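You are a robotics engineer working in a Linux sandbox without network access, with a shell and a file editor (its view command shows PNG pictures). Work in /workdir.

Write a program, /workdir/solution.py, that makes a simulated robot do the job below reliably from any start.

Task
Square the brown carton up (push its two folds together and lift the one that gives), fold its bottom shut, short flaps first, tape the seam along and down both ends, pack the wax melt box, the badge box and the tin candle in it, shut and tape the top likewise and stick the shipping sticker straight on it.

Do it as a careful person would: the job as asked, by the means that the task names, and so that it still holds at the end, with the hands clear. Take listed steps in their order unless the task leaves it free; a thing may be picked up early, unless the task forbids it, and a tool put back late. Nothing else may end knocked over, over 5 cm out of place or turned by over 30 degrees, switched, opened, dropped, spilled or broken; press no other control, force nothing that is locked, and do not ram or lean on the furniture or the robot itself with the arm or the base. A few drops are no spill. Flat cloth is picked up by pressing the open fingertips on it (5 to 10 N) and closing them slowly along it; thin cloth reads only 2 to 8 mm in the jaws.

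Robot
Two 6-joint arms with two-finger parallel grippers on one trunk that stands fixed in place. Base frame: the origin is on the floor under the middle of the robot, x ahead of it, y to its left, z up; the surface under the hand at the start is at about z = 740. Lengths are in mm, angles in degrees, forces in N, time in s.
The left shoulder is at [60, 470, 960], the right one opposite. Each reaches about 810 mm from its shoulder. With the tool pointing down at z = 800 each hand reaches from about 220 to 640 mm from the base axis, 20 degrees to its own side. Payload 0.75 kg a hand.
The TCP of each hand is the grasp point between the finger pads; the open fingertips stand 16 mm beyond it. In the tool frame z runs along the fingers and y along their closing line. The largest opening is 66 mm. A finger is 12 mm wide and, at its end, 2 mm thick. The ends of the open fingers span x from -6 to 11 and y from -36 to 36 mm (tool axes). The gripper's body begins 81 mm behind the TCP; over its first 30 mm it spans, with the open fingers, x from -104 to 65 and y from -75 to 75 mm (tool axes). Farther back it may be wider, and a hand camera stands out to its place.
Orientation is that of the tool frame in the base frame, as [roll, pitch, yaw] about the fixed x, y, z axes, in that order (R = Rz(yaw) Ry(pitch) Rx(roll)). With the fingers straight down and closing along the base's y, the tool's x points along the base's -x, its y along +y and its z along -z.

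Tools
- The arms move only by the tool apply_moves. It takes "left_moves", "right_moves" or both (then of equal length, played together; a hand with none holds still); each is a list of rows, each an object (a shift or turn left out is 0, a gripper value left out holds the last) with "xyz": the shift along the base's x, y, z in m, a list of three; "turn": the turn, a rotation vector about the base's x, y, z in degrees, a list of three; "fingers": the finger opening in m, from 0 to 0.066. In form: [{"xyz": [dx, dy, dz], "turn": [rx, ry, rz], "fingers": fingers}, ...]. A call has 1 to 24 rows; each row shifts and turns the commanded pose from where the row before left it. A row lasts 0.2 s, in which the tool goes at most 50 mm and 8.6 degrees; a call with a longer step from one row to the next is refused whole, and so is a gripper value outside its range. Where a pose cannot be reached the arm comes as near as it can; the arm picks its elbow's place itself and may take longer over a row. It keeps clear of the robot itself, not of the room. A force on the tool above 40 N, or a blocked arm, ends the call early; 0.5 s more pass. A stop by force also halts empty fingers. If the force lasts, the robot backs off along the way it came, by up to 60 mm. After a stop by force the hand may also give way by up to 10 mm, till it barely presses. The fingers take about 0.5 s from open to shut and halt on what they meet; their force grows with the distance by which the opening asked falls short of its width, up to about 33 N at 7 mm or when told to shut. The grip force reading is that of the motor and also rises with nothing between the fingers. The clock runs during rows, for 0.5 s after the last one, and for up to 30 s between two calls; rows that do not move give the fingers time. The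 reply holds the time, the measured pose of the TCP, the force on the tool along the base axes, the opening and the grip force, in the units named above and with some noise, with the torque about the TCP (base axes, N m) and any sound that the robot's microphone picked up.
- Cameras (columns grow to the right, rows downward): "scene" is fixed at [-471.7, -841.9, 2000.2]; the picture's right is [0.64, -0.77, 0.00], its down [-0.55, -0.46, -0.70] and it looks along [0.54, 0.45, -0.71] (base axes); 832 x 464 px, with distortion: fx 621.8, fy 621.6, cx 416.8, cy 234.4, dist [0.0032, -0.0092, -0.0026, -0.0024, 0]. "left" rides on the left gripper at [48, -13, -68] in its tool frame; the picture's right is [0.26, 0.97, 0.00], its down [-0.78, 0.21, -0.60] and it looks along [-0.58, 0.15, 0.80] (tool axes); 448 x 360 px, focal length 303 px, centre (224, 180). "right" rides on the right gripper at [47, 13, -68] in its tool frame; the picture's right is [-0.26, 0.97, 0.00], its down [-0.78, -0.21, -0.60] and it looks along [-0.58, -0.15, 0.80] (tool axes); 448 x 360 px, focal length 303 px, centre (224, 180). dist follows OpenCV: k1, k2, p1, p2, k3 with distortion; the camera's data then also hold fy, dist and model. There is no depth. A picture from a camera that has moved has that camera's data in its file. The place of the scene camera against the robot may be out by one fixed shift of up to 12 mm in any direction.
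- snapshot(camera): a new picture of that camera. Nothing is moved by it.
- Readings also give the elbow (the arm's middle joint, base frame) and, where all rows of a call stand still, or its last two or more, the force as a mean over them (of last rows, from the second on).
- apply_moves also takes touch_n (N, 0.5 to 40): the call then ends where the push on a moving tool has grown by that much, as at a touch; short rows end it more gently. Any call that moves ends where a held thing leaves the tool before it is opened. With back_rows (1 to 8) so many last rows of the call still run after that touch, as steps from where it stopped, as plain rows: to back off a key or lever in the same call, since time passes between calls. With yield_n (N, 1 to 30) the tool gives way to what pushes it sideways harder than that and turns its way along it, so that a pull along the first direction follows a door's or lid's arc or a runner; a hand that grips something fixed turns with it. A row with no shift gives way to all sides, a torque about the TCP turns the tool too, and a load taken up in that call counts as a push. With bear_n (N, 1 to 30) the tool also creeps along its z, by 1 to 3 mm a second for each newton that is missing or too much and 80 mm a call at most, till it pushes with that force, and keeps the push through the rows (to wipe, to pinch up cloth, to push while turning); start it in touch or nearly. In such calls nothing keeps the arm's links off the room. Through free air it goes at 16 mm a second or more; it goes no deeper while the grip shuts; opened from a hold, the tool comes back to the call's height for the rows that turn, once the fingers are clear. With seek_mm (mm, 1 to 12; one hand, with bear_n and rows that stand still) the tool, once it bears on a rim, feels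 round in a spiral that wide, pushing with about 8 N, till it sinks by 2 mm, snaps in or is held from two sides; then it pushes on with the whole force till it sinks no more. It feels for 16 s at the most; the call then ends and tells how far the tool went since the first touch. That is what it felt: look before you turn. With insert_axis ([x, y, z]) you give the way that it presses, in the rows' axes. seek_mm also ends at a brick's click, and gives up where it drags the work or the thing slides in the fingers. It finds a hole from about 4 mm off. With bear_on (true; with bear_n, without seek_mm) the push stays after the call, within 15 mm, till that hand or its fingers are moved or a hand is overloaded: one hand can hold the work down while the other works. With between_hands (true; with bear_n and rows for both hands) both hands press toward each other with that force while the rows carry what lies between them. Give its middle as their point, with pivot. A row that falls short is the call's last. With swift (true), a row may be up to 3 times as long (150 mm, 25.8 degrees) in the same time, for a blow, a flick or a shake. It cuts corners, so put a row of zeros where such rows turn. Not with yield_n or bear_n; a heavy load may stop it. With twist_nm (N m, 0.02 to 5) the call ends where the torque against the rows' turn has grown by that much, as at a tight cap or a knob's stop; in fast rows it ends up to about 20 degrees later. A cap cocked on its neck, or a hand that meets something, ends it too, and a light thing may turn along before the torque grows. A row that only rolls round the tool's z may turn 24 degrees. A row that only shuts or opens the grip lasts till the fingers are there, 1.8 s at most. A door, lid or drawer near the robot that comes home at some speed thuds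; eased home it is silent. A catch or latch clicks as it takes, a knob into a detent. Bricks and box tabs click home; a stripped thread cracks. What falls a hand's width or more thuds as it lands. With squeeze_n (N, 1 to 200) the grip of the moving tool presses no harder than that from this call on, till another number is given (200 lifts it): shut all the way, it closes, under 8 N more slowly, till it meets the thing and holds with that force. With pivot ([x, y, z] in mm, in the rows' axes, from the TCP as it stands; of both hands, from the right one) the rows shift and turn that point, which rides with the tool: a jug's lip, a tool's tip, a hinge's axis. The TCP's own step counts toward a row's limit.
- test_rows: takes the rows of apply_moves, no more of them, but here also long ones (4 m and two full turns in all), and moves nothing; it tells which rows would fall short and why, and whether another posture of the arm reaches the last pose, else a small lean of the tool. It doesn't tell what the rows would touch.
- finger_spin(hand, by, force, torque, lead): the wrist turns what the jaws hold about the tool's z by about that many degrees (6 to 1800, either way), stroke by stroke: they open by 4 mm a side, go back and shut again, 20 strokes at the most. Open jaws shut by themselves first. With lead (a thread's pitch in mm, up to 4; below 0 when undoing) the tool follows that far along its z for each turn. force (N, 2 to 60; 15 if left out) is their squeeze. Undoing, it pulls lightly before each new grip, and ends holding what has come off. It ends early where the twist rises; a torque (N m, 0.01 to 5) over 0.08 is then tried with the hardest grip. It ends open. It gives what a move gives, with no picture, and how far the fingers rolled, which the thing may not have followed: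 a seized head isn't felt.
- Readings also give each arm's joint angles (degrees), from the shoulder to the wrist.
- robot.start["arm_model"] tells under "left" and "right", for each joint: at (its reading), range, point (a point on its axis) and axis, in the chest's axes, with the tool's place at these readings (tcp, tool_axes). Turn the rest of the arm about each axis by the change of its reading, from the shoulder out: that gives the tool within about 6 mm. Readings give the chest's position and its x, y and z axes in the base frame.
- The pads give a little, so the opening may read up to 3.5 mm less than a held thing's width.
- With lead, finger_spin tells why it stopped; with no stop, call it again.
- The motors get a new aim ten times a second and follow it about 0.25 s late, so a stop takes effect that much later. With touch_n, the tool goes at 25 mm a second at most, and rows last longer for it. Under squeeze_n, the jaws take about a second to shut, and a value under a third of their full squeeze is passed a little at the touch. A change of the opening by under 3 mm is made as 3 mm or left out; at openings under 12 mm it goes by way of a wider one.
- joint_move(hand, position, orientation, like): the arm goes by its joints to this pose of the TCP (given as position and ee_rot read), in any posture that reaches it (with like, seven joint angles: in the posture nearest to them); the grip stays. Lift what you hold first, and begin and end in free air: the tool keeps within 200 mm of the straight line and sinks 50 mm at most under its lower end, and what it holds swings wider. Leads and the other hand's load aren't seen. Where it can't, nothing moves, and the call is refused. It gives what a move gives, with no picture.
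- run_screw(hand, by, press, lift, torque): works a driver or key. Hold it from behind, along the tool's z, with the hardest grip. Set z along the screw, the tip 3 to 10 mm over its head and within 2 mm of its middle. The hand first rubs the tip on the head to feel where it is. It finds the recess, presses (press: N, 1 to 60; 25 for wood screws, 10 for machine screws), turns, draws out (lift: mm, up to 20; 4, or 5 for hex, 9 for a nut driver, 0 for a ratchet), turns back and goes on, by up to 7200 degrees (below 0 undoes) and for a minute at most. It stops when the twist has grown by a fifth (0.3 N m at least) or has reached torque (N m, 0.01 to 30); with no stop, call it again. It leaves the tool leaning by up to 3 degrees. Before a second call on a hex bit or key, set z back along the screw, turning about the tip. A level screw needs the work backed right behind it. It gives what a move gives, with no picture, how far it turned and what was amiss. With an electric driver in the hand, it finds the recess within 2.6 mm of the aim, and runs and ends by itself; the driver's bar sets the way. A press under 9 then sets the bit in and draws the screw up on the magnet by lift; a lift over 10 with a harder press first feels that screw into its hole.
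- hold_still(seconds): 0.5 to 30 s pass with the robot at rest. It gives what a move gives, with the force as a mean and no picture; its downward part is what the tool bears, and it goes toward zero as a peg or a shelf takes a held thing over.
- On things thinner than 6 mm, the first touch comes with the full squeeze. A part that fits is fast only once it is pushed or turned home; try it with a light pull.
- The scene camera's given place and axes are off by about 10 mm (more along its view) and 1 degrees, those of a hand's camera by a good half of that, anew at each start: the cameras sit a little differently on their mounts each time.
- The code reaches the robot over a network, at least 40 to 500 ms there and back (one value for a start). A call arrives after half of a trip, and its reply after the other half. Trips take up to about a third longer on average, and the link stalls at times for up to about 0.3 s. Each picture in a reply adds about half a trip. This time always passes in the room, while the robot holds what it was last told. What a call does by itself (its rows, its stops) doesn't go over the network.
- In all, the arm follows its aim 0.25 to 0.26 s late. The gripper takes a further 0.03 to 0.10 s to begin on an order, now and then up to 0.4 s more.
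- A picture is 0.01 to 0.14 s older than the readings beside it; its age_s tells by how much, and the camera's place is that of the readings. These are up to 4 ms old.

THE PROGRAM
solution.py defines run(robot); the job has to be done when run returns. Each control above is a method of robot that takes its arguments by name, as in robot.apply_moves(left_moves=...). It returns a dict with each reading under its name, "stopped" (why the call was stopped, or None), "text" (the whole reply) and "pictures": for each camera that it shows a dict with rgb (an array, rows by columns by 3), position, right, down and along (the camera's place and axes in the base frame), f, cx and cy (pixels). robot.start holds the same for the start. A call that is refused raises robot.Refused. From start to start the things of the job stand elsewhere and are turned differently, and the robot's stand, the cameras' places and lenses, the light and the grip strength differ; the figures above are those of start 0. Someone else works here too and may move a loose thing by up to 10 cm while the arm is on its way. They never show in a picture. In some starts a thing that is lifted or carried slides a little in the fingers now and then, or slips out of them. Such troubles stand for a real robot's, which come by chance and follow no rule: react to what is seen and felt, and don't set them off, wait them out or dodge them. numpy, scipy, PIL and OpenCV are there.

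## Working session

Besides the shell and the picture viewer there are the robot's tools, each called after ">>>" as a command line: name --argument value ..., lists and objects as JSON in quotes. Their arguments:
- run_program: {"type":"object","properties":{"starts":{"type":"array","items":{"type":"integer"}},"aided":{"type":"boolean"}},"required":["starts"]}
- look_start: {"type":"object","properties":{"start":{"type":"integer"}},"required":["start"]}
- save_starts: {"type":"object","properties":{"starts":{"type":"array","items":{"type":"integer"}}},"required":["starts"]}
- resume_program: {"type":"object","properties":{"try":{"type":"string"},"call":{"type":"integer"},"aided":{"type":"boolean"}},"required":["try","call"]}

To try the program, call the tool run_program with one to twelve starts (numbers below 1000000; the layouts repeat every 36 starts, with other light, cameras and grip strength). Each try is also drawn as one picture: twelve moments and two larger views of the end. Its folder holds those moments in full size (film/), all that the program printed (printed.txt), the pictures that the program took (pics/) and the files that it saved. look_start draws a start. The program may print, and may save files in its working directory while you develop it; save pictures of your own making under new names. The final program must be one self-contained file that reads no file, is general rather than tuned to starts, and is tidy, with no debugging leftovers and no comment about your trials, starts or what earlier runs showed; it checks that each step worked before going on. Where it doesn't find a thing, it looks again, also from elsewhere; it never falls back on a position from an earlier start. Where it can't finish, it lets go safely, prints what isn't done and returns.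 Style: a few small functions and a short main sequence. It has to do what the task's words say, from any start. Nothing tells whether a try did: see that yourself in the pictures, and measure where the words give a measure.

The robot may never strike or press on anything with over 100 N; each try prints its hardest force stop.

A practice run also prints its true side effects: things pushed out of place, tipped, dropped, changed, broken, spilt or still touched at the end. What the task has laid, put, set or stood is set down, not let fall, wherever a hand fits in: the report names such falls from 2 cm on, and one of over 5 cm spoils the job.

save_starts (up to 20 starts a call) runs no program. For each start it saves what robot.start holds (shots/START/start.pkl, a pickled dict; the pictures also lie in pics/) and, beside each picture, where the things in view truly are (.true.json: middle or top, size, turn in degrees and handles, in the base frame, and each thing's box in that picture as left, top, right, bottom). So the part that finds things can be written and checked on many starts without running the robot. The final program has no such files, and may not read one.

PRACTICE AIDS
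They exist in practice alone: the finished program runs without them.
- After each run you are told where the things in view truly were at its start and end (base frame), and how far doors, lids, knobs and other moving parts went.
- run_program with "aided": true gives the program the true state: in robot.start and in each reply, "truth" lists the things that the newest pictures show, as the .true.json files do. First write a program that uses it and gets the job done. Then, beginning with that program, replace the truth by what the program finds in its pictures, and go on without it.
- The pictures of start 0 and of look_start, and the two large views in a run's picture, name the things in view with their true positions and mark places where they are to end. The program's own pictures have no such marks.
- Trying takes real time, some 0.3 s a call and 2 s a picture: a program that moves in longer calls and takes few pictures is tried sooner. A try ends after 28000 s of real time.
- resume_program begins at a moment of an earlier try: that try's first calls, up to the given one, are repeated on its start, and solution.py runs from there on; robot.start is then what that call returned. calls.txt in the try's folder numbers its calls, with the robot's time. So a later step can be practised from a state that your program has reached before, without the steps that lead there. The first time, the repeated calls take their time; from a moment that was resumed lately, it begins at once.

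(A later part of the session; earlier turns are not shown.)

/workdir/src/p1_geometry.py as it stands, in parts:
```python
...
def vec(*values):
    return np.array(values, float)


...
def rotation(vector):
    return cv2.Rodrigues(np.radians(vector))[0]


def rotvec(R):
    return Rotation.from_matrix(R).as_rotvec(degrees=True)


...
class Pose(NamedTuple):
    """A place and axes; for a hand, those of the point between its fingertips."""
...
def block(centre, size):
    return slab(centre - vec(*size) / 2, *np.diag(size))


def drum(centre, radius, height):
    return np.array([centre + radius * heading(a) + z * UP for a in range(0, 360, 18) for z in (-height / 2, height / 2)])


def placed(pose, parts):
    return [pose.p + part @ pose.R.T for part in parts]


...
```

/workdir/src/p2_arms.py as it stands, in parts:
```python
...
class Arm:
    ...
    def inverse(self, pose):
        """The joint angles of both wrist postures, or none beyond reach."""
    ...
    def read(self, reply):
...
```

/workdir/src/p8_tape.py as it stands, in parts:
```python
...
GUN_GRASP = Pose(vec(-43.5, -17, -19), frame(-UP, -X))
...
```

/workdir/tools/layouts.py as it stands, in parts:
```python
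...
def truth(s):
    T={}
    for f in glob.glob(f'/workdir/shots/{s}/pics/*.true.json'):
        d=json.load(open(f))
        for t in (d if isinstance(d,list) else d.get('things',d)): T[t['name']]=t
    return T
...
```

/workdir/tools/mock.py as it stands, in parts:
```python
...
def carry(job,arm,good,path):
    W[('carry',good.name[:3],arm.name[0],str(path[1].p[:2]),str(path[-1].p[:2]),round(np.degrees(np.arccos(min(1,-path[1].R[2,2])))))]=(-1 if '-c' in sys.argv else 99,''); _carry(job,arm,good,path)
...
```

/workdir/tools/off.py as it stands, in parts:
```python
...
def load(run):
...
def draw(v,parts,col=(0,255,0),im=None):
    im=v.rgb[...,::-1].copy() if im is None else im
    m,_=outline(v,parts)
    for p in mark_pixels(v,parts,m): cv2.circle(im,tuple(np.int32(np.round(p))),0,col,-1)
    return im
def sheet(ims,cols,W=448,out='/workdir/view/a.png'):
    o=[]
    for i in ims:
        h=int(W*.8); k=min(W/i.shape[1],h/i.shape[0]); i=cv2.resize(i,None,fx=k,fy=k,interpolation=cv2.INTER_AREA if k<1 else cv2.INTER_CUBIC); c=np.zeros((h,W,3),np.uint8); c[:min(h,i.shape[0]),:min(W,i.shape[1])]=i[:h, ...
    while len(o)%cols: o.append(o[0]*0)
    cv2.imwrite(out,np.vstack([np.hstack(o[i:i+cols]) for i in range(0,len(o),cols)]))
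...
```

```bash
cd /workdir; cat tools/dev.py tools/bd tools/ed.py tools/off.py tools/st; nproc; free -g
```

```text
# ================================================================ DEV
import pickle, base64, time, traceback, sys
np.set_printoptions(precision=1, suppress=True, linewidth=220)
_LOG=None; SHOTS=[]; TRUTH={}; CALLS=[0]; STATES={}
def log(*a):
    global _LOG
    if _LOG is None: _LOG=open('log.txt','w')
    print(*a,file=_LOG,flush=True)
class Spy:
    def __init__(s,r): s.r=r; s.start=r.start; s.Refused=r.Refused; s.last=r.start; s.note(r.start)
    def note(s,r):
        s.truth={t['name'].replace('brown carton ',''):t for t in r.get('truth') or []}; TRUTH.update(s.truth)
    def __getattr__(s,n):
        if n.startswith('__'): raise AttributeError(n)
        def f(**k):
            try: r=getattr(s.r,n)(**k)
            except s.Refused as e: log('      ! REFUSED',n,str(e)[:120]); raise
            CALLS[0]+=1; s.note(r)
            if n!='snapshot': s.last=r
            s.extra=[l for l in r['text'].split('\n') if not l.startswith(('left_','right_','chest','time','stops so')) and 'joints allow' not in l]
            if n!='snapshot' and s.extra: log('      !',' | '.join(s.extra)[:200])
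            return r
        return f
def _caller(n=1):
    f=sys._getframe(2); names=[]
    while f and len(names)<n:
        if f.f_code.co_name not in('go','grip','move','_move','<lambda>','<listcomp>','<genexpr>','run','look','_view'): names.append(f.f_code.co_name)
        f=f.f_back
    return '<'.join(names)
I=lambda v:' '.join(str(int(round(x))) for x in v)
F1=lambda v:' '.join('%.1f'%x for x in v)
_m=Rig.move
def _move(s,paths,*a,**k):
    try: _m(s,paths,*a,**k)
    finally:
        for arm in paths: log(f'[{CALLS[0]}]',_caller(),arm.name[0],F1(arm.pose.p),'e',F1(-arm.lag),'F',I(arm.force),'P',I(arm.goal.push),('Mz %.2f roller '%(arm.pose.R[:,2]@arm.torque)+I(on_carton(arm.pose.p+arm.pose.R@arm.tool)) if arm.weight else ''),'op',arm.opening,'q',I(arm.q))
Rig.move=_move
_j=Rig.jump
def _jump(s,arm,q,*a,**k):
    _j(s,arm,q,*a,**k); log(f'[{CALLS[0]}] jump',arm.name[0],I(arm.pose.p),'q',I(arm.q))
Rig.jump=_jump
def _view(s,arm=None):
    name=arm.name if arm else 'scene'; pic=s.robot.snapshot(camera=name)['pictures'][name]; v=View(s,arm,pic); v.truth=dict(s.robot.truth); v.n=CALLS[0]
    cv2.imwrite(f'v{v.n:03d}_{name}.png',pic['rgb'][...,::-1])
    SHOTS.append(dict(n=v.n,cam=name,pic={k:x for k,x in pic.items() if k!='rgb'},q=v.q,truth=v.truth,by=_caller(2),opening=arm.opening if arm else None,poses=[(a.pose.p,a.pose.R) for a in s.arms]))
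    pickle.dump(dict(shots=SHOTS,cal=[(a.offsets,a.shift,tuple(a.mount[:2]),tuple(a.given_mount[:2])) for a in s.arms],scene=s.scene_error,
        tones={(a.name if a else 'scene'):t for a,t in s.table_tones.items()},fingers=[None if a.finger_mask is None else np.packbits(a.finger_mask>0) for a in s.arms]),open('shots.pkl','wb'))
    return v
Rig.view=_view
def true_carton(T):
    ths=[T[n]['now'] if n!='back wall' else 180-T[n]['now'] for n in ('left wall','right wall','back wall') if n in T]
    if not ths: return None
    th=ths[0]; e=vec(cosd(th),0,sind(th)); H=[vec(-105,0,0),vec(105,0,0),vec(105,0,0)+150*e,vec(-105,0,0)+150*e]; M=[];W=[]; fl={}
    for k,n in enumerate(['front','right','back','left']):
        d=unit(H[(k+1)%4]-H[k]); c=(H[k]+H[(k+1)%4])/2+1.75*np.cross([0,1,0],d); key='brown carton' if k==0 else n+' wall'
        if key in T: M.append(c); W.append(T[key]['centre'])
        for end,sg in (('top',1),('bottom',-1)):
            t=T.get(f'{n} {end} flap')
            if t: M.append(c+sg*vec(0,(51,47)[k%2],0)); W.append(t['pivot']); fl[n[0]+end[0]]=round(t['now'])
    if len(M)<3: return None
    M=np.array(M);W=np.array(W); R=Rotation.align_vectors(W-W.mean(0),M-M.mean(0))[0].as_matrix(); c=W.mean(0)-R@M.mean(0)+R@(75*e)
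    return f"{F1(c)} az {bearing(R[:,0]):.1f} uz {R[2,0]:.2f} vz {R[2,1]:.2f} th {th:.0f} "+' '.join(f'{k}={v}' for k,v in fl.items())
def union(views):
    T={}
    for v in views: T.update(v.truth)
    return T
_fc=fit_carton
def fit_carton(views,guesses,*a,**k):
    t=time.time(); c,q=_fc(views,guesses,*a,**k)
    log(f'  ## [{CALLS[0]}] {_caller()} {c.stance} {F1(c[:4])} flaps {I(c[4:8])} q {q:.2f} ({time.time()-t:.0f}s) | true',true_carton(union(views))); return c,q
QS=[]; _bf=best_fit
def best_fit(*a,**k):
    r=_bf(*a,**k); QS.append(r[1]); return r
_loc=Thing.locate
def _locate(s,views,*a,**k):
    QS.clear()
    ok=_loc(s,views,*a,**k); t=union(views).get({'tape gun':'red tape gun','sticker':'label feeder'}.get(s.name,s.name))
    log(f'  ## [{CALLS[0]}] {_caller()} {s.name}',F1([*s.pose.p[:2],bearing(s.pose.R[:,0])]) if ok else 'NOT FOUND',F1(10*np.array(QS[-2:])),'| true',t and (t['centre'],t['yaw'],t['tilt'])); return ok
Thing.locate=_locate
_ti=Trouble.__init__
def _tinit(s,*a): _ti(s,*a); log('  ## TROUBLE',*a)
Trouble.__init__=_tinit
JOB=None
def on_carton(p): c=JOB.carton; d=p-c.at(0,0,0); return vec(d@c.u,d@c.w,d[2])
def true_gun(t,Rg):
    hv=np.array(t['handles'][0])-t['centre']
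    def f(x):
        R=rotation(x)@Rg
        return np.r_[R@vec(-89,-17,0)-hv,np.degrees(np.arccos(R[2,2]))-t['tilt'],x*.1]
    R=rotation(least_squares(f,np.zeros(3)).x)@Rg
    return t['centre']+R@ROLLER,R
_sh=see_hold
def see_hold(job,hold):
    n=len(SHOTS); h=_sh(job,hold); P=job.rig.right.pose; T={}
    for s in SHOTS[n:]: T.update(s['truth'])
    g0,g1=P.carry(hold.inverse()),P.carry(h.inverse()); t=T.get('red tape gun')
    log('  ## hold: roller nominal',F1(on_carton(g0.p+g0.R@ROLLER)),'fit',F1(on_carton(g1.p+g1.R@ROLLER)),'turn',F1(rotvec(g0.R.T@g1.R)),'true',t and (F1(on_carton(true_gun(t,g0.R)[0])),F1(rotvec(g0.R.T@true_gun(t,g0.R)[1]))))
    return h
_it=is_taped
def is_taped(job):
    r=_it(job); seam=np.array([job.carton.at(a,0,0) for a in range(-100,101,8)])
    log('  ## taped',r,I(9*np.max([sample(paint(v)['tape'],v.project(seam)) for v in job.views],axis=0)),'heard',job.rig.heard.count('rip'),job.rig.heard.count('snap'),[(n,t['centre'],t['size']) for n,t in union(job.views).items() if 'tape' in n and 'gun' not in n]); return r
_ip=is_packed
def is_packed(job,good):
    r=_ip(job,good); t=SHOTS[-1]['truth'].get(good.name); log('  ## packed',good.name,r,'q %.2f'%QS[-1],'true',t and (I(on_carton(vec(*t['centre']))),round(t['yaw']-job.carton.angle),t['tilt'])); return r
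_so=sticker_on
def sticker_on(job):
    r=_so(job); t=union(job.views).get('shipping sticker'); log('  ## sticker',r,'q %.2f'%QS[-1],'true',t and (I(on_carton(vec(*t['centre']))),round(t['yaw']-job.carton.angle),t['tilt'])); return r
def enc(o,job):
    if isinstance(o,(Pose,Carton)): return ('@',type(o).__name__,[enc(x,job) for x in o])
    if isinstance(o,Thing): return ('@','thing',o.name)
    if isinstance(o,Arm): return ('@','arm',o.name)
    if isinstance(o,View): return None
    if isinstance(o,list): return [enc(x,job) for x in o]
    if isinstance(o,dict): return ('@','dict',[(enc(k,job),enc(v,job)) for k,v in o.items()])
    if isinstance(o,np.ndarray) and o.size>10000: return ('@','mask',np.packbits(o>0))
    return o
def dec(o,job):
    if isinstance(o,list): return [dec(x,job) for x in o]
    if isinstance(o,tuple) and o and isinstance(o[0],str) and o[0]=='@':
        k,v=o[1:]
        if k=='thing': return [t for t in things(job) if t.name==v][0]
        if k=='arm': return getattr(job.rig,v)
        if k=='dict': return {dec(a,job):dec(b,job) for a,b in v}
        if k=='mask': return np.float32(np.unpackbits(v).reshape(360,448))
        return globals()[k](*[dec(x,job) for x in v])
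    return o
things=lambda job:(*job.goods,job.gun,job.feeder)
def objs(job): return [job,job.rig,*job.rig.arms,*things(job)]
SKIP={'rig','robot','goods','gun','feeder','left','right','arms','views','home','parts','solids','colours','size','period'}
def save(job,name):
    import zlib
    STATES[name]=(CALLS[0],base64.b64encode(zlib.compress(pickle.dumps([{k:enc(v,job) for k,v in o.__dict__.items() if k not in SKIP} for o in objs(job)]))).decode())
    pickle.dump(STATES,open('states.pkl','wb'))
def restore(job):
    import zlib
    CALLS[0]=STATE[0]
    for o,d in zip(objs(job),pickle.loads(zlib.decompress(base64.b64decode(STATE[1])))): o.__dict__.update({k:dec(v,job) for k,v in d.items()})
def begin(robot):
    spy=Spy(robot)
    if STATE: spy.start=dict(spy.start,pictures={h:dict(position=[0,0,0],along=[0,0,1],right=[1,0,0]) for h in('left','right')})
    global JOB
    job=JOB=Job(spy)
    if STATE: restore(job)
    return job
def run(robot):
    job=begin(robot); names=[f.__name__ for f in STEPS]; t0=time.time()
    for step in STEPS[names.index(FIRST) if FIRST else 0:names.index(LAST)+1 if LAST else None]:
        save(job,step.__name__); log(f'==== {step.__name__} call {CALLS[0]} real {time.time()-t0:.0f} sim {job.rig.robot.last["time"]}')
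        try: step(job)
        except Exception: log('==== FAILED',traceback.format_exc()[-700:]); print('FAILED',step.__name__); return
    save(job,'end'); log(f'==== end call {CALLS[0]} real {time.time()-t0:.0f} sim {job.rig.robot.last["time"]}')
#!/usr/bin/env python3
# bd [last=STEP] [from=RUN:STEP[:ASSTEP]] [x=file]
import sys,glob,pickle
o=dict(a.split('=') for a in sys.argv[1:]); st=first=None
if 'from' in o:
    r,first,*as_=o['from'].split(':'); d=sorted(glob.glob(f'/workdir/runs/{r}*'))[0]; st=pickle.load(open(d+'/states.pkl','rb'))[first]; first=(as_ or [first])[0]; print('resume',d.split('/')[-1],'call',st[0])
s=''.join(open(f).read() for f in sorted(glob.glob('/workdir/src/p*.py')))
s+=f"\nSTATE={st!r}\nFIRST={first!r}\nLAST={o.get('last')!r}\n"+open('/workdir/tools/dev.py').read()
if 'x' in o: s+=open(f"/workdir/tools/{o['x']}.py").read()
compile(s,'solution.py','exec'); open('/workdir/solution.py','w').write(s)
def sub(f,a,b):
    import glob
    f=glob.glob(f'/workdir/src/{f}_*.py')[0] if '/' not in f else f
    s=open(f).read(); assert s.count(a)==1,(f,a[:60],s.count(a)); open(f,'w').write(s.replace(a,b))
def redo(f,name,new):
    """replace a top-level def/class (or indented method if name starts with spaces)"""
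    import glob,re
    f=glob.glob(f'/workdir/src/{f}_*.py')[0] if '/' not in f else f
    L=open(f).read().split('\n'); ind=len(name)-len(name.lstrip()); pre=' '*ind
    i=[k for k,l in enumerate(L) if l.startswith((pre+'def '+name.strip()+'(',pre+'class '+name.strip()))]; assert len(i)==1,(f,name,i); i=i[0]; j=i+1
    while j<len(L) and (not L[j].strip() or len(L[j])-len(L[j].lstrip())>ind): j+=1
    while not L[j-1].strip(): j-=1
    open(f,'w').write('\n'.join(L[:i]+(new.strip('\n').split('\n') if new else [])+L[j+(0 if new else 2-ind//4):]))
# offline: rebuild the views of a run
import sys,glob,pickle,time,os
exec(''.join(open(f).read() for f in sorted(glob.glob('/workdir/src/p*.py'))))
np.set_printoptions(precision=1,suppress=True,linewidth=200)
class FakeRig(Rig):
    def __init__(s): 
        s.left=Arm('left',1,ZERO); s.right=Arm('right',-1,ZERO); s.arms=(s.left,s.right)
def load(run):
    d=sorted(glob.glob(f'/workdir/runs/{run}*'))[0]; D=pickle.load(open(d+'/shots.pkl','rb')); rig=FakeRig(); rig.scene_error=D['scene']
    for a,(o,t,m,g) in zip(rig.arms,D['cal']): a.offsets,a.shift,a.mount,a.given_mount=o,t,Pose(*m),Pose(*g)
    V=[]; T={}
    for s in D['shots']:
        arm={'left':rig.left,'right':rig.right}.get(s['cam'])
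        if arm: arm.q=s['q']; arm.opening=s['opening']
        v=View(rig,arm,dict(s['pic'],rgb=cv2.imread(f"{d}/v{s['n']:03d}_{s['cam']}.png")[...,::-1].copy())); v.truth=s['truth']; v.n=s['n']; v.by=s['by']; v.poses=s['poses']; V.append(v)
        for k,t in v.truth.items(): T.setdefault(k,t)
    cams={None:'scene',rig.left:'left',rig.right:'right'}
    rig.table_tones={a:(D['tones'][n] if D.get('tones') else table_tone([v for v in V[:24] if v.arm is a])) for a,n in cams.items()}
    return rig,V,T
def draw(v,parts,col=(0,255,0),im=None):
    im=v.rgb[...,::-1].copy() if im is None else im
    m,_=outline(v,parts)
    for p in mark_pixels(v,parts,m): cv2.circle(im,tuple(np.int32(np.round(p))),0,col,-1)
    return im
def sheet(ims,cols,W=448,out='/workdir/view/a.png'):
    o=[]
    for i in ims:
        h=int(W*.8); k=min(W/i.shape[1],h/i.shape[0]); i=cv2.resize(i,None,fx=k,fy=k,interpolation=cv2.INTER_AREA if k<1 else cv2.INTER_CUBIC); c=np.zeros((h,W,3),np.uint8); c[:min(h,i.shape[0]),:min(W,i.shape[1])]=i[:h,:W]; o.append(c)
    while len(o)%cols: o.append(o[0]*0)
    cv2.imwrite(out,np.vstack([np.hstack(o[i:i+cols]) for i in range(0,len(o),cols)]))
PAL=dict(table=(200,200,200),white=(255,255,255),wall=(120,160,120),card=(60,110,170),tape=(0,120,255),red=(0,0,220),yellow=(0,230,230),pink=(200,100,255),teal=(170,170,0),dark=(0,0,0))
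def seg(v): L=paint(v); return np.uint8(sum(L[k][...,None]*np.array(c) for k,c in PAL.items()))
#!/bin/bash
# st RUN STEP [pattern]: the log of one step
sed -n "/^==== $2/,/^==== [^F]/p" /workdir/runs/$1/log.txt | sed -n '1p;2,${/^==== [a-z]/q;p}' | grep -E "${3:-##|====|!}" | sed 's/ *(\([0-9]*\)s) / /; s/^ *//' | cut -c1-${W:-200}
2
               total        used        free      shared  buff/cache   available
Mem:               3           0           3           0           0           3
Swap:              0           0           0
```

```bash
cd /workdir; ls runs | tail -8; for s in 0 3; do echo; grep -E "^====" runs/081_start$s/log.txt; done; W=190 tools/st 081_start3 shut_bottom; W=190 tools/st 081_start3 tape_bottom
```

```text
079_start13
080_start0
081_start0
081_start16
081_start24
081_start3
081_start33
081_start8

==== find_everything call 0 real 0 sim 0.0
==== clear_the_bench call 49 real 177 sim 63.3
==== erect call 90 real 353 sim 130.2
==== stand call 159 real 671 sim 232.8
==== shut_bottom call 176 real 737 sim 259.1
==== tape_bottom call 248 real 1134 sim 382.6
==== FAILED Traceback (most recent call last):

==== find_everything call 0 real 0 sim 0.0
==== clear_the_bench call 44 real 160 sim 59.4
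==== erect call 147 real 611 sim 241.2
==== stand call 216 real 932 sim 345.6
==== shut_bottom call 233 real 1017 sim 373.5
==== tape_bottom call 460 real 2026 sim 703.3
==== FAILED Traceback (most recent call last):
==== shut_bottom call 233 real 1017 sim 373.5
## deepest 141
## [239] check_carton inverted 344.2 -123.5 -62.9 90.6 flaps -1 1 -3 0 q 0.82 | true 343.0 -125.2 866.3 az -62.1 uz 0.00 vz -1.00 th 90 ft=1 fb=0 rt=0 rb=0 bt=0 bb=-2 lt=0 lb=0
! stopped in row 2 (right hand): the force on the tool passed its limit at 47 N (the readings are from after the stop); the commanded pose is now the measured one
## TROUBLE a move was stopped: stopped in row 2 (right hand): the force on the tool passed its limit at 47 N (the readings are from after the stop); the commanded pose is now the measured on
! left hand out of reach, approached as far as the arm can: row 3 (row 3: the arm is stretched; short by 5.0 mm and 0.0 degrees)
## TROUBLE a move was stopped: out of reach
## deepest 150
## [267] see_carton inverted 344.5 -124.0 -62.8 88.5 flaps 0 88 -2 88 q 0.86 | true 343.0 -127.0 866.2 az -62.7 uz 0.00 vz -1.00 th 88 ft=2 fb=1 rt=0 rb=63 bb=-2 lb=72
## [273] check_carton inverted 344.9 -123.9 -64.1 89.5 flaps -2 88 -2 88 q 0.75 | true 343.0 -127.0 866.3 az -62.7 uz -0.00 vz -1.00 th 88 fb=1 rt=0 rb=63 bt=0 bb=-2 lt=0 lb=72
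! stopped in row 2 (right hand): the force on the tool passed its limit at 44 N (the readings are from after the stop); the commanded pose is now the measured one
## TROUBLE a move was stopped: stopped in row 2 (right hand): the force on the tool passed its limit at 44 N (the readings are from after the stop); the commanded pose is now the measured on
! left hand out of reach, approached as far as the arm can: row 3 (row 3: the arm is stretched; short by 5.0 mm and 0.0 degrees)
## TROUBLE a move was stopped: out of reach
## deepest 150
## [298] see_carton inverted 343.4 -122.9 -64.6 88.7 flaps 0 88 -2 88 q 0.85 | true 342.0 -125.7 866.3 az -64.4 uz 0.00 vz -1.00 th 88 ft=2 fb=1 rt=0 rb=63 bb=-3 lt=0 lb=74
## [304] check_carton inverted 344.4 -123.1 -65.9 89.8 flaps -2 88 -2 88 q 0.74 | true 342.0 -125.7 866.3 az -64.4 uz -0.00 vz -1.00 th 88 fb=1 rt=0 rb=63 bt=0 bb=-3 lt=0 lb=74
! stopped in row 2 (right hand): the force on the tool passed its limit at 51 N (the readings are from after the stop); the commanded pose is now the measured one
## TROUBLE a move was stopped: stopped in row 2 (right hand): the force on the tool passed its limit at 51 N (the readings are from after the stop); the commanded pose is now the measured on
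## TROUBLE a place is out of the left arm's reach
## deepest 150
## [328] see_carton inverted 343.2 -122.4 -65.2 87.6 flaps 0 88 -2 88 q 0.87 | true 342.2 -125.5 866.3 az -64.4 uz -0.00 vz -1.00 th 88 ft=2 fb=1 rt=0 rb=63 bb=-2 lt=0 lb=77
## [334] check_carton inverted 344.6 -122.8 -65.8 88.9 flaps -1 88 -2 88 q 0.72 | true 342.2 -125.5 866.3 az -64.4 uz -0.00 vz -1.00 th 88 fb=1 rt=0 rb=63 bt=1 bb=-2 lt=0 lb=77
! stopped in row 2 (right hand): the force on the tool passed its limit at 43 N (the readings are from after the stop); the commanded pose is now the measured one
## TROUBLE a move was stopped: stopped in row 2 (right hand): the force on the tool passed its limit at 43 N (the readings are from after the stop); the commanded pose is now the measured on
! left hand out of reach, approached as far as the arm can: row 3 (row 3: the arm is stretched; short by 5.0 mm and 0.0 degrees)
## TROUBLE a move was stopped: out of reach
## deepest 150
## [359] see_carton inverted 342.4 -120.7 -66.1 87.8 flaps 1 88 -2 88 q 0.87 | true 342.5 -123.8 866.3 az -65.3 uz 0.00 vz -1.00 th 88 ft=2 fb=1 rt=0 rb=63 bb=-3 lt=0 lb=78
## [365] check_carton inverted 344.3 -121.3 -66.4 89.3 flaps -1 88 -2 88 q 0.79 | true 342.5 -123.7 866.3 az -65.3 uz -0.00 vz -1.00 th 88 fb=1 rt=0 rb=63 bt=1 bb=-3 lt=0 lb=78
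! stopped in row 2 (right hand): the force on the tool passed its limit at 45 N (the readings are from after the stop); the commanded pose is now the measured one
## TROUBLE a move was stopped: stopped in row 2 (right hand): the force on the tool passed its limit at 45 N (the readings are from after the stop); the commanded pose is now the measured on
## TROUBLE a place is out of the left arm's reach
## TROUBLE a move was stopped: stopped in row 2 (right hand): the force on the tool passed its limit at 45 N (the readings are from after the stop); the commanded pose is now the measured on
## [391] see_carton inverted 344.6 -121.8 -65.5 88.1 flaps -1 88 -2 88 q 0.86 | true 343.0 -124.8 866.3 az -65.1 uz 0.00 vz -1.00 th 88 ft=2 fb=0 rt=0 rb=63 bb=-3 lt=0 lb=80
## deepest 150
## [397] check_carton inverted 346.0 -123.0 -66.9 89.3 flaps -3 88 -2 88 q 0.79 | true 343.0 -124.8 866.3 az -65.1 uz 0.00 vz -1.00 th 88 fb=0 rt=0 rb=63 bt=1 bb=-3 lt=0 lb=80
## [419] see_carton inverted 345.4 -122.8 -65.4 87.3 flaps -2 88 -2 88 q 0.90 | true 344.2 -125.0 866.2 az -65.3 uz 0.00 vz -1.00 th 87 ft=1 fb=-1 rt=0 rb=95 bb=-3 lb=94
## [423] check_carton inverted 344.2 -124.0 -65.4 88.2 flaps -1 88 -3 88 q 0.72 | true 344.3 -125.0 866.3 az -65.3 uz 0.00 vz -1.00 th 87 ft=1 fb=-1 rt=0 rb=95 bb=-3 lt=0 lb=94
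## [434] see_carton inverted 378.8 -110.2 1.4 87.0 flaps -1 88 -4 88 q 0.87 | true 377.7 -112.0 866.2 az 1.2 uz -0.00 vz -1.00 th 87 ft=0 fb=-1 rb=92 bt=1 bb=-3 lb=89
## [440] check_carton inverted 378.5 -111.1 1.1 86.2 flaps 0 88 -3 88 q 0.65 | true 377.8 -112.0 866.3 az 1.2 uz -0.00 vz -1.00 th 87 ft=0 fb=-1 rt=0 rb=92 bt=1 bb=-3 lt=0 lb=89
## [460] see_carton inverted 380.8 -110.7 1.2 86.7 flaps 54 88 52 88 q 0.86 | true 379.5 -112.4 866.2 az 1.2 uz -0.00 vz -1.00 th 87 ft=0 fb=53 rb=92 bt=1 bb=52 lb=90
==== tape_bottom call 460 real 2026 sim 703.3
## taped False 0 0 0 0 0 0 0 0 0 0 0 0 0 0 0 0 0 0 0 0 0 0 0 0 0 0 heard 0 0 []
## [463] find tape gun 419.6 -644.1 6.1 8.2 | true ([415.0, -647.0, 769.0], 6.0, 0)
## [467] grasp_gun tape gun 419.5 -646.0 6.1 7.4 | true ([415.0, -647.0, 769.0], 6.0, 0)
## [477] check_carton inverted 379.9 -110.1 1.0 87.2 flaps 54 88 53 88 q 0.78 | true 379.5 -112.5 866.1 az 1.1 uz 0.00 vz -1.00 th 87 fb=53 rt=0 rb=92 bb=52 lb=90
## hold: roller nominal 145.4 2.4 -22.4 fit 145.3 19.2 -23.8 turn 0.0 4.9 -0.1 true ('144.9 9.7 -20.7', '-2.7 4.0 0.1')
! heard: rip
! heard: rip
! heard: rip
! heard: rip
! heard: rip
! heard: rip, rip
! heard: rip, rip
! heard: rip
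! heard: rip, rip
! heard: rip, rip
! heard: rip
! heard: snap
## [534] see_carton inverted 381.1 -109.6 1.2 87.3 flaps 76 90 84 90 q 0.87 | true 379.5 -111.0 866.2 az 1.3 uz -0.00 vz -1.00 th 87 ft=0 fb=90 rb=92 bt=2 bb=90 lb=90
## taped False 9 9 9 9 8 8 8 7 8 9 9 9 9 9 9 9 9 9 9 9 9 9 9 9 9 9 heard 15 1 []
## [537] find tape gun 420.0 -648.7 7.4 8.2 | true ([416.0, -651.0, 769.0], 7.0, 0)
## [541] grasp_gun tape gun 420.5 -649.6 7.6 7.7 | true ([416.0, -651.0, 769.0], 7.0, 0)
## [551] check_carton inverted 380.2 -109.1 1.3 87.0 flaps 81 90 83 90 q 0.77 | true 379.5 -111.1 866.1 az 1.2 uz 0.00 vz -1.00 th 87 fb=90 rt=0 rb=92 bb=90 lb=90
## hold: roller nominal 146.0 1.9 -21.1 fit 146.1 26.2 -24.8 turn 1.5 6.3 -0.1 true ('145.4 17.5 -22.2', '0.4 5.8 -0.2')
! heard: rip
! heard: rip
! heard: rip
! heard: rip
! heard: rip, rip
! heard: rip
! heard: rip
! heard: rip, rip
! heard: rip, rip
! heard: rip
! heard: snap
## [608] see_carton inverted 381.2 -111.6 1.2 86.7 flaps 77 90 86 90 q 0.86 | true 379.5 -113.4 866.2 az 1.2 uz -0.00 vz -1.00 th 87 ft=2 fb=90 rb=92 bt=0 bb=90 lb=90
## taped False 9 9 9 9 8 7 7 8 8 9 9 9 9 9 9 9 9 9 9 9 9 9 9 9 9 9 heard 13 1 []
## [611] find tape gun 422.7 -653.0 7.3 8.1 | true ([419.0, -657.0, 769.0], 7.0, 0)
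## [615] grasp_gun tape gun 423.6 -655.4 7.4 7.5 | true ([419.0, -657.0, 769.0], 7.0, 0)
## [625] check_carton inverted 380.2 -110.6 1.3 86.8 flaps 81 90 83 90 q 0.75 | true 379.5 -113.5 866.1 az 1.1 uz 0.00 vz -1.00 th 87 fb=90 rt=0 rb=92 bb=90 lb=90
## hold: roller nominal 146.7 -1.1 -22.9 fit 147.7 10.8 -24.7 turn 3.5 2.9 0.2 true ('147.6 -1.2 -22.3', '2.1 0.9 0.3')
! heard: rip
! heard: rip
! heard: rip
! heard: rip
! heard: rip, rip
! heard: rip
! heard: rip, rip
! heard: rip
! heard: rip
! heard: rip
! heard: snap
## TROUBLE it did not work
==== FAILED Traceback (most recent call last):
```

```bash
cd /workdir; cat > /tmp/g1.py <<'E'
exec(open('/workdir/tools/off.py').read())
ims=[]
for run in ('081_start8','081_start3','081_start0'):
    rig,V,T=load(run)
    print(run,[(v.n,v.by) for v in V if 'gun' in v.by or 'hold' in v.by][:14])
    vs=[v for v in V if 'grasp_gun' in v.by][:2]+[v for v in V if 'see_hold' in v.by][:3]
    if run=='081_start3': ims+=[v.rgb[...,::-1] for v in vs]
    if run=='081_start8': ims+=[vs[0].rgb[...,::-1]]
sheet(ims,3,448)
E
python3 /tmp/g1.py
```

```text
081_start8 [(46, 'find<slide_gun'), (47, 'find<slide_gun'), (50, 'grasp_gun<slide_gun'), (51, 'grasp_gun<slide_gun'), (58, 'find<slide_gun'), (59, 'find<slide_gun'), (62, 'grasp_gun<slide_gun'), (63, 'grasp_gun<slide_gun'), (70, 'find<slide_gun'), (71, 'find<slide_gun'), (74, 'grasp_gun<slide_gun'), (75, 'grasp_gun<slide_gun'), (82, 'find<slide_gun'), (83, 'find<slide_gun')]
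081_start3 [(46, 'find<slide_gun'), (47, 'find<slide_gun'), (50, 'grasp_gun<slide_gun'), (51, 'grasp_gun<slide_gun'), (60, 'find<slide_gun'), (61, 'find<slide_gun'), (462, 'find<slide_gun'), (463, 'find<slide_gun'), (466, 'grasp_gun<tape'), (467, 'grasp_gun<tape'), (475, 'see_hold<see_hold'), (476, 'see_hold<see_hold'), (477, 'see_hold<see_hold'), (536, 'find<slide_gun')]
081_start0 [(51, 'find<slide_gun'), (52, 'find<slide_gun'), (55, 'grasp_gun<slide_gun'), (56, 'grasp_gun<slide_gun'), (65, 'find<slide_gun'), (66, 'find<slide_gun'), (250, 'find<slide_gun'), (251, 'find<slide_gun'), (254, 'grasp_gun<tape'), (255, 'grasp_gun<tape'), (263, 'see_hold<see_hold'), (264, 'see_hold<see_hold'), (265, 'see_hold<see_hold'), (292, 'find<slide_gun')]
```

```bash
cd /workdir; W=120 tools/st 081_start3 shut_bottom '^\[2[3-5][0-9]\]|!' | head -48; echo; W=120 tools/st 081_start3 shut_bottom '^\[(39[7-9]|40[0-9]|41[0-5])\].* r ' ; cat tools/x2.py
```

```text
[234] jump l 341 219 1030 q 31 -16 117 24 53 112
[235] jump r 359 -401 1026 q -7 2 99 30 101 57
[236] enter l 281.0 -7.1 1035.5 e -3.7 1.7 -2.4 F -1 3 -2 P 0 0 0  op 65.9 q 65 9 87 -1 51 157
[236] enter r 404.7 -238.3 1037.6 e 0.2 -1.0 -0.3 F -2 -2 -1 P 0 0 0  op 65.9 q 16 12 83 36 93 79
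[240] bend l 285.7 -11.4 970.7 e 1.0 -2.6 2.8 F 0 0 2 P 0 0 0  op 0.0 q 64 13 95 -1 39 156
[240] bend r 405.1 -236.7 968.3 e 0.6 0.6 0.4 F 0 0 1 P 0 0 0  op 0.0 q 16 15 92 36 82 72
[241] bend l 291.5 -23.1 965.8 e -1.0 0.8 -2.2 F -2 5 -1 P 0 0 0  op 0.0 q 64 16 91 -1 41 157
[241] bend r 399.0 -224.6 968.7 e 2.4 -2.3 0.7 F 5 1 0 P 0 0 0  op 0.0 q 18 14 93 36 81 74
[242] bend l 298.0 -31.3 966.5 e 0.6 1.9 -1.5 F -3 6 0 P 3 -5 -1  op 0.0 q 64 18 88 -1 42 156
[242] bend r 388.5 -205.7 972.0 e -3.3 7.3 4.0 F 5 -2 1 P -3 6 -1  op 0.0 q 20 14 94 38 80 75
[243] bend l 303.7 -40.9 964.1 e 1.5 1.3 -2.0 F -5 6 0 P 3 -6 -3  op 0.0 q 64 20 86 -1 42 156
[243] bend r 384.9 -199.9 969.8 e -2.1 4.0 3.8 F 6 -3 1 P -3 5 -2  op 0.0 q 21 14 95 38 79 75
[244] bend l 307.7 -48.6 959.8 e 0.9 2.3 -2.3 F -4 5 2 P 3 -6 -4  op 0.0 q 64 21 84 -1 42 156
[244] bend r 381.2 -193.4 965.8 e -1.3 1.9 3.7 F 6 -2 2 P -2 4 -3  op 0.0 q 23 14 95 38 77 76
[245] bend l 312.1 -57.2 952.6 e 1.6 0.8 -3.1 F -3 6 2 P 3 -5 -5  op 0.0 q 64 24 82 0 42 156
[245] bend r 375.9 -184.9 957.1 e -2.8 3.2 1.4 F 3 -2 6 P -2 3 -3  op 0.0 q 24 14 96 39 76 76
[246] bend l 314.9 -62.4 946.4 e 2.3 -0.3 -0.2 F -1 3 4 P 2 -4 -6  op 0.0 q 64 25 81 0 41 156
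[246] bend r 372.6 -179.2 948.7 e -4.0 4.9 2.1 F 1 0 5 P -1 2 -4  op 0.0 q 25 15 97 39 74 76
[247] bend l 315.9 -64.0 936.0 e 2.1 0.3 -1.4 F 0 1 5 P 1 -3 -6  op 0.0 q 64 26 81 0 40 156
[247] bend r 372.2 -178.9 940.0 e -3.2 3.0 2.6 F 1 0 6 P -1 1 -3  op 0.0 q 25 15 98 39 73 75
[248] bend l 316.1 -64.2 927.8 e 2.1 0.5 -0.7 F -1 2 5 P 1 -1 -6  op 0.0 q 64 28 79 0 43 156
[248] bend r 372.2 -178.6 929.8 e -3.0 2.9 1.3 F 1 1 6 P 0 1 -4  op 0.0 q 26 15 99 37 71 76
[249] bend l 316.1 -65.0 919.5 e 1.8 0.4 -0.9 F -2 1 5 P 0 0 -6  op 0.0 q 64 31 74 1 50 155
[249] bend r 370.9 -178.8 918.5 e -3.9 1.9 -2.0 F 0 3 4 P 0 0 -4  op 0.0 q 28 16 99 32 69 79
[250] bend l 316.9 -64.6 910.5 e 2.2 1.4 -1.9 F 0 2 4 P 0 1 -6  op 0.0 q 64 34 68 1 56 155
[250] bend r 371.6 -178.8 911.5 e -2.9 1.3 -1.0 F -3 -1 5 P 0 0 -3  op 0.0 q 30 16 99 27 67 83
[251] bend l 317.2 -62.8 902.6 e 2.9 2.4 -1.9 F 0 1 2 P -1 1 -5  op 0.0 q 63 37 63 1 63 155
[251] bend r 375.6 -181.8 907.6 e 0.7 -0.9 3.1 F -2 -2 16 P 0 -1 -3  op 0.0 q 32 16 98 23 66 87
[252] bend l 316.2 -60.5 895.0 e 3.0 2.6 -1.9 F 0 0 3 P -1 2 -4  op 0.0 q 63 41 57 1 70 155
[252] bend r 381.9 -187.1 907.5 e 5.9 -4.1 10.6 F -1 -4 24 P 1 -2 -3  op 0.0 q 33 16 98 17 66 90
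[253] bend l 314.4 -57.4 889.6 e 2.9 2.5 -0.1 F -2 2 3 P -1 2 -3  op 0.0 q 63 44 51 1 77 155
[253] bend r 388.3 -192.1 907.3 e 10.6 -5.7 17.6 F 0 -3 37 P 2 -3 -4  op 0.0 q 34 15 97 12 65 94
! stopped in row 2 (right hand): the force on the tool passed its limit at 47 N (the readings are from after the stop); 
[254] bend l 313.8 -58.2 881.6 e -0.0 -0.0 -0.0 F 3 -7 1 P 0 0 0  op 0.0 q 63 47 48 1 79 155
[254] bend r 391.4 -192.9 908.5 e -0.0 -0.0 -0.0 F 0 0 4 P 0 0 0  op 0.0 q 35 15 97 10 65 96
[255] back_off l 315.9 -59.6 894.0 e 2.0 -1.4 12.4 F 1 -3 -1 P 0 0 0  op 14.1 q 63 46 48 1 79 155
[256] back_off l 313.2 -54.5 940.3 e 2.0 -1.4 19.2 F 2 -1 -2 P 0 0 0  op 14.1 q 63 43 43 1 86 155
! left hand out of reach, approached as far as the arm can: row 3 (row 3: the arm is stretched; short by 5.0 mm and 0.0 
[257] back_off l 313.2 -54.5 1005.8 e -0.0 -0.0 -0.0 F -2 2 0 P 0 0 0  op 14.1 q 63 51 16 1 105 155
[258] back_off l 339.6 221.6 1038.8 e -0.4 1.6 8.8 F 2 -3 1 P 0 0 0  op 65.9 q 39 -2 94 5 82 129
[259] back_off r 391.1 -191.6 913.9 e 0.3 0.7 4.6 F 0 1 2 P 0 0 0  op 14.1 q 35 15 96 11 65 95
! stopped in row 2 (right hand): the force on the tool passed its limit at 44 N (the readings are from after the stop); 
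! left hand out of reach, approached as far as the arm can: row 3 (row 3: the arm is stretched; short by 5.0 mm and 0.0 
! stopped in row 2 (right hand): the force on the tool passed its limit at 51 N (the readings are from after the stop); 
! stopped in row 2 (right hand): the force on the tool passed its limit at 43 N (the readings are from after the stop); 
! left hand out of reach, approached as far as the arm can: row 3 (row 3: the arm is stretched; short by 5.0 mm and 0.0 
! stopped in row 2 (right hand): the force on the tool passed its limit at 45 N (the readings are from after the stop); 

[398] bend r 382.0 -201.6 970.0 e 0.7 0.4 0.7 F 1 0 2 P 0 0 0  op 0.0 q 22 12 96 37 77 79
[399] bend r 376.0 -190.6 957.6 e 0.1 -0.4 -0.8 F 0 0 0 P 0 0 0  op 0.0 q 24 12 98 38 74 79
[400] bend r 367.7 -180.3 947.5 e -6.1 5.5 -2.6 F 0 0 2 P -1 3 -4  op 0.0 q 25 13 99 39 73 78
[401] bend r 368.0 -179.2 937.8 e -4.5 3.8 -3.8 F 0 0 2 P -1 2 -4  op 0.0 q 25 14 100 39 71 77
[402] bend r 369.0 -178.4 930.9 e -3.0 3.4 -2.3 F 1 0 4 P 0 1 -3  op 0.0 q 25 15 101 39 70 77
[403] bend r 369.5 -180.2 922.5 e -2.6 1.9 -2.8 F -2 0 0 P 0 0 -3  op 0.0 q 27 15 101 35 68 80
[404] bend r 370.4 -180.6 915.9 e -1.1 0.1 -2.1 F -3 -1 2 P 0 0 -3  op 0.0 q 29 15 100 31 67 83
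[405] bend r 371.0 -181.2 909.4 e -0.4 -0.7 -1.2 F -2 0 3 P 0 0 -3  op 0.0 q 31 15 100 26 65 87
[406] bend r 371.9 -182.4 902.5 e 0.1 -1.0 -0.8 F -3 0 3 P 0 -1 -3  op 0.0 q 33 15 100 22 65 91
[407] bend r 373.2 -184.5 896.7 e 0.4 -0.9 0.4 F -3 1 3 P 1 -1 -3  op 0.0 q 34 16 99 17 64 95
[408] bend r 374.2 -188.0 889.3 e -0.1 -1.3 -0.5 F -2 0 3 P 1 -2 -2  op 0.0 q 36 16 99 12 63 98
[409] bend r 377.7 -190.7 884.7 e 1.6 0.1 0.6 F -4 1 2 P 1 -2 -2  op 0.0 q 37 17 99 8 63 102
[410] bend r 378.4 -196.1 879.1 e 0.0 -0.3 -0.0 F -1 4 3 P 1 -2 -1  op 0.0 q 37 17 100 8 62 101
[411] bend r 378.4 -196.2 878.9 e 0.0 -0.4 -0.2 F 0 4 3 P 1 -2 -1  op 0.0 q 37 17 100 8 62 101
[413] bend r 371.1 -184.3 1012.7 e -1.2 -1.7 -0.9 F 0 0 -2 P 0 0 0  op 0.0 q 25 9 92 36 81 86
[414] leave r 359.5 -401.0 1031.9 e -0.5 -1.0 1.9 F 1 0 0 P 0 0 0  op 65.9 q -7 -1 100 30 99 59

_fs=fold_short_flaps; DONE=[]
def fold_short_flaps(job):
    global DEEPEST
    x=job.rig.robot.start['left_position'][0]; table={335: 150, 339: 141, 352: 135, 348: 138, 350: 150}
    DEEPEST=150 if DONE else table[min(table,key=lambda k:abs(k-x))]; DONE.append(1); log('  ## deepest',DEEPEST)
    return _fs(job)
```

View /workdir/view/a.png

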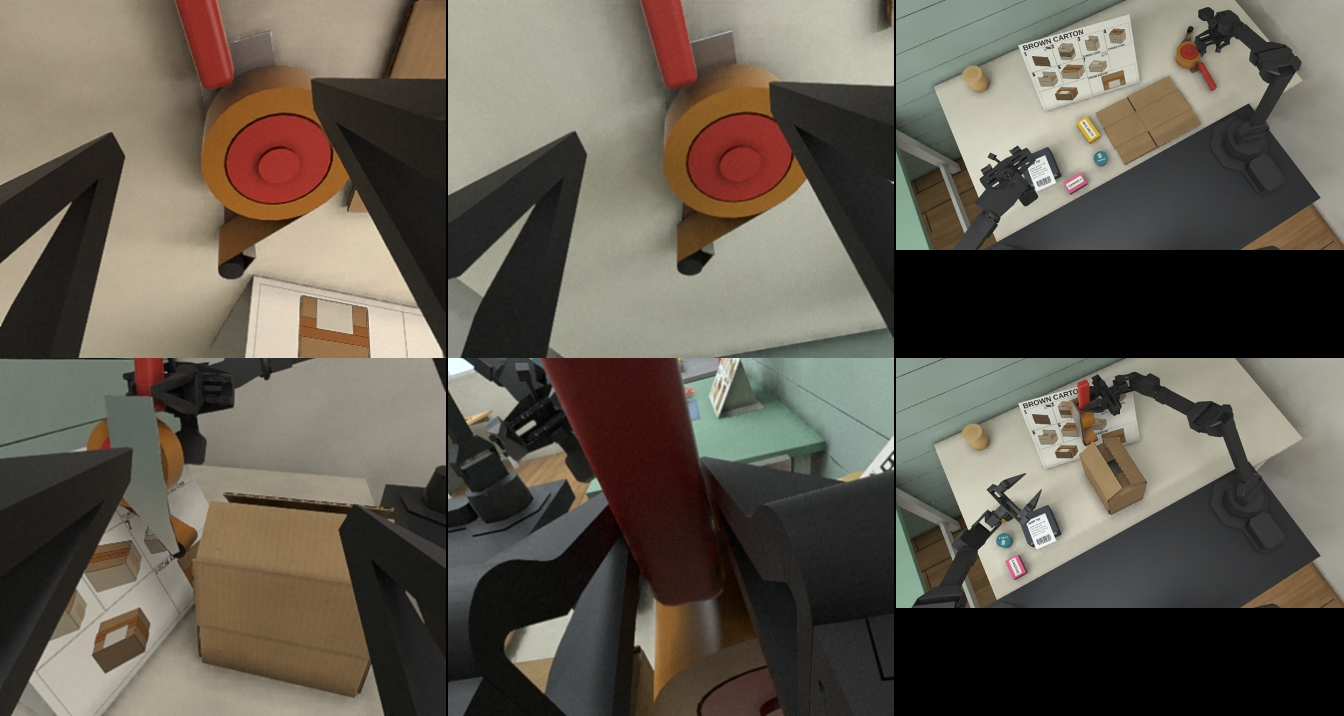

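```bash
cd /workdir; cat > /tmp/g2.py <<'E'
exec(open('/workdir/tools/off.py').read())
def true_gun(t,Rg):
    hv=np.array(t['handles'][0])-t['centre']
    def f(x):
        R=rotation(x)@Rg
        return np.r_[R@vec(-89,-17,0)-hv,np.degrees(np.arccos(R[2,2]))-t['tilt'],x*.1]
    R=rotation(least_squares(f,np.zeros(3)).x)@Rg
    return Pose(vec(*t['centre']),R)
P=[drum(vec(33,9,25.5),36,3),block(vec(-91,-17,2),(128,19,27))]
ims=[]
for run in ('081_start3','081_start0'):
    rig,V,T=load(run)
    vs=[v for v in V if 'see_hold' in v.by]
    for k in range(0,len(vs),3):
        w=vs[k:k+3]; hand=Pose(*w[1].poses[1]); g0=hand.carry(GUN_GRASP.inverse())
        t=[v.truth['red tape gun'] for v in w if 'red tape gun' in v.truth][0]; gt=true_gun(t,g0.R)
        print(run,'true rel',g0.inverse().carry(gt).p,rotvec(g0.R.T@gt.R))
        if k==0 or run.endswith('3') and k==3:
            ims+=[draw(w[1],placed(g0,P)), cv2.convertScaleAbs(w[1].rgb[...,::-1],alpha=2.5)]
sheet(ims,3,448)
E
python3 /tmp/g2.py
```

```text
081_start3 true rel [-1.4 -0.6  0.1] [-2.7  4.   0.1]
081_start3 true rel [ 2.  -0.1 -0.9] [ 0.4  5.8 -0.2]
081_start3 true rel [-0.8  0.1  4. ] [2.1 0.9 0.3]
081_start0 true rel [-5.2  3.5  3. ] [-0.4  1.8 -0.8]
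```

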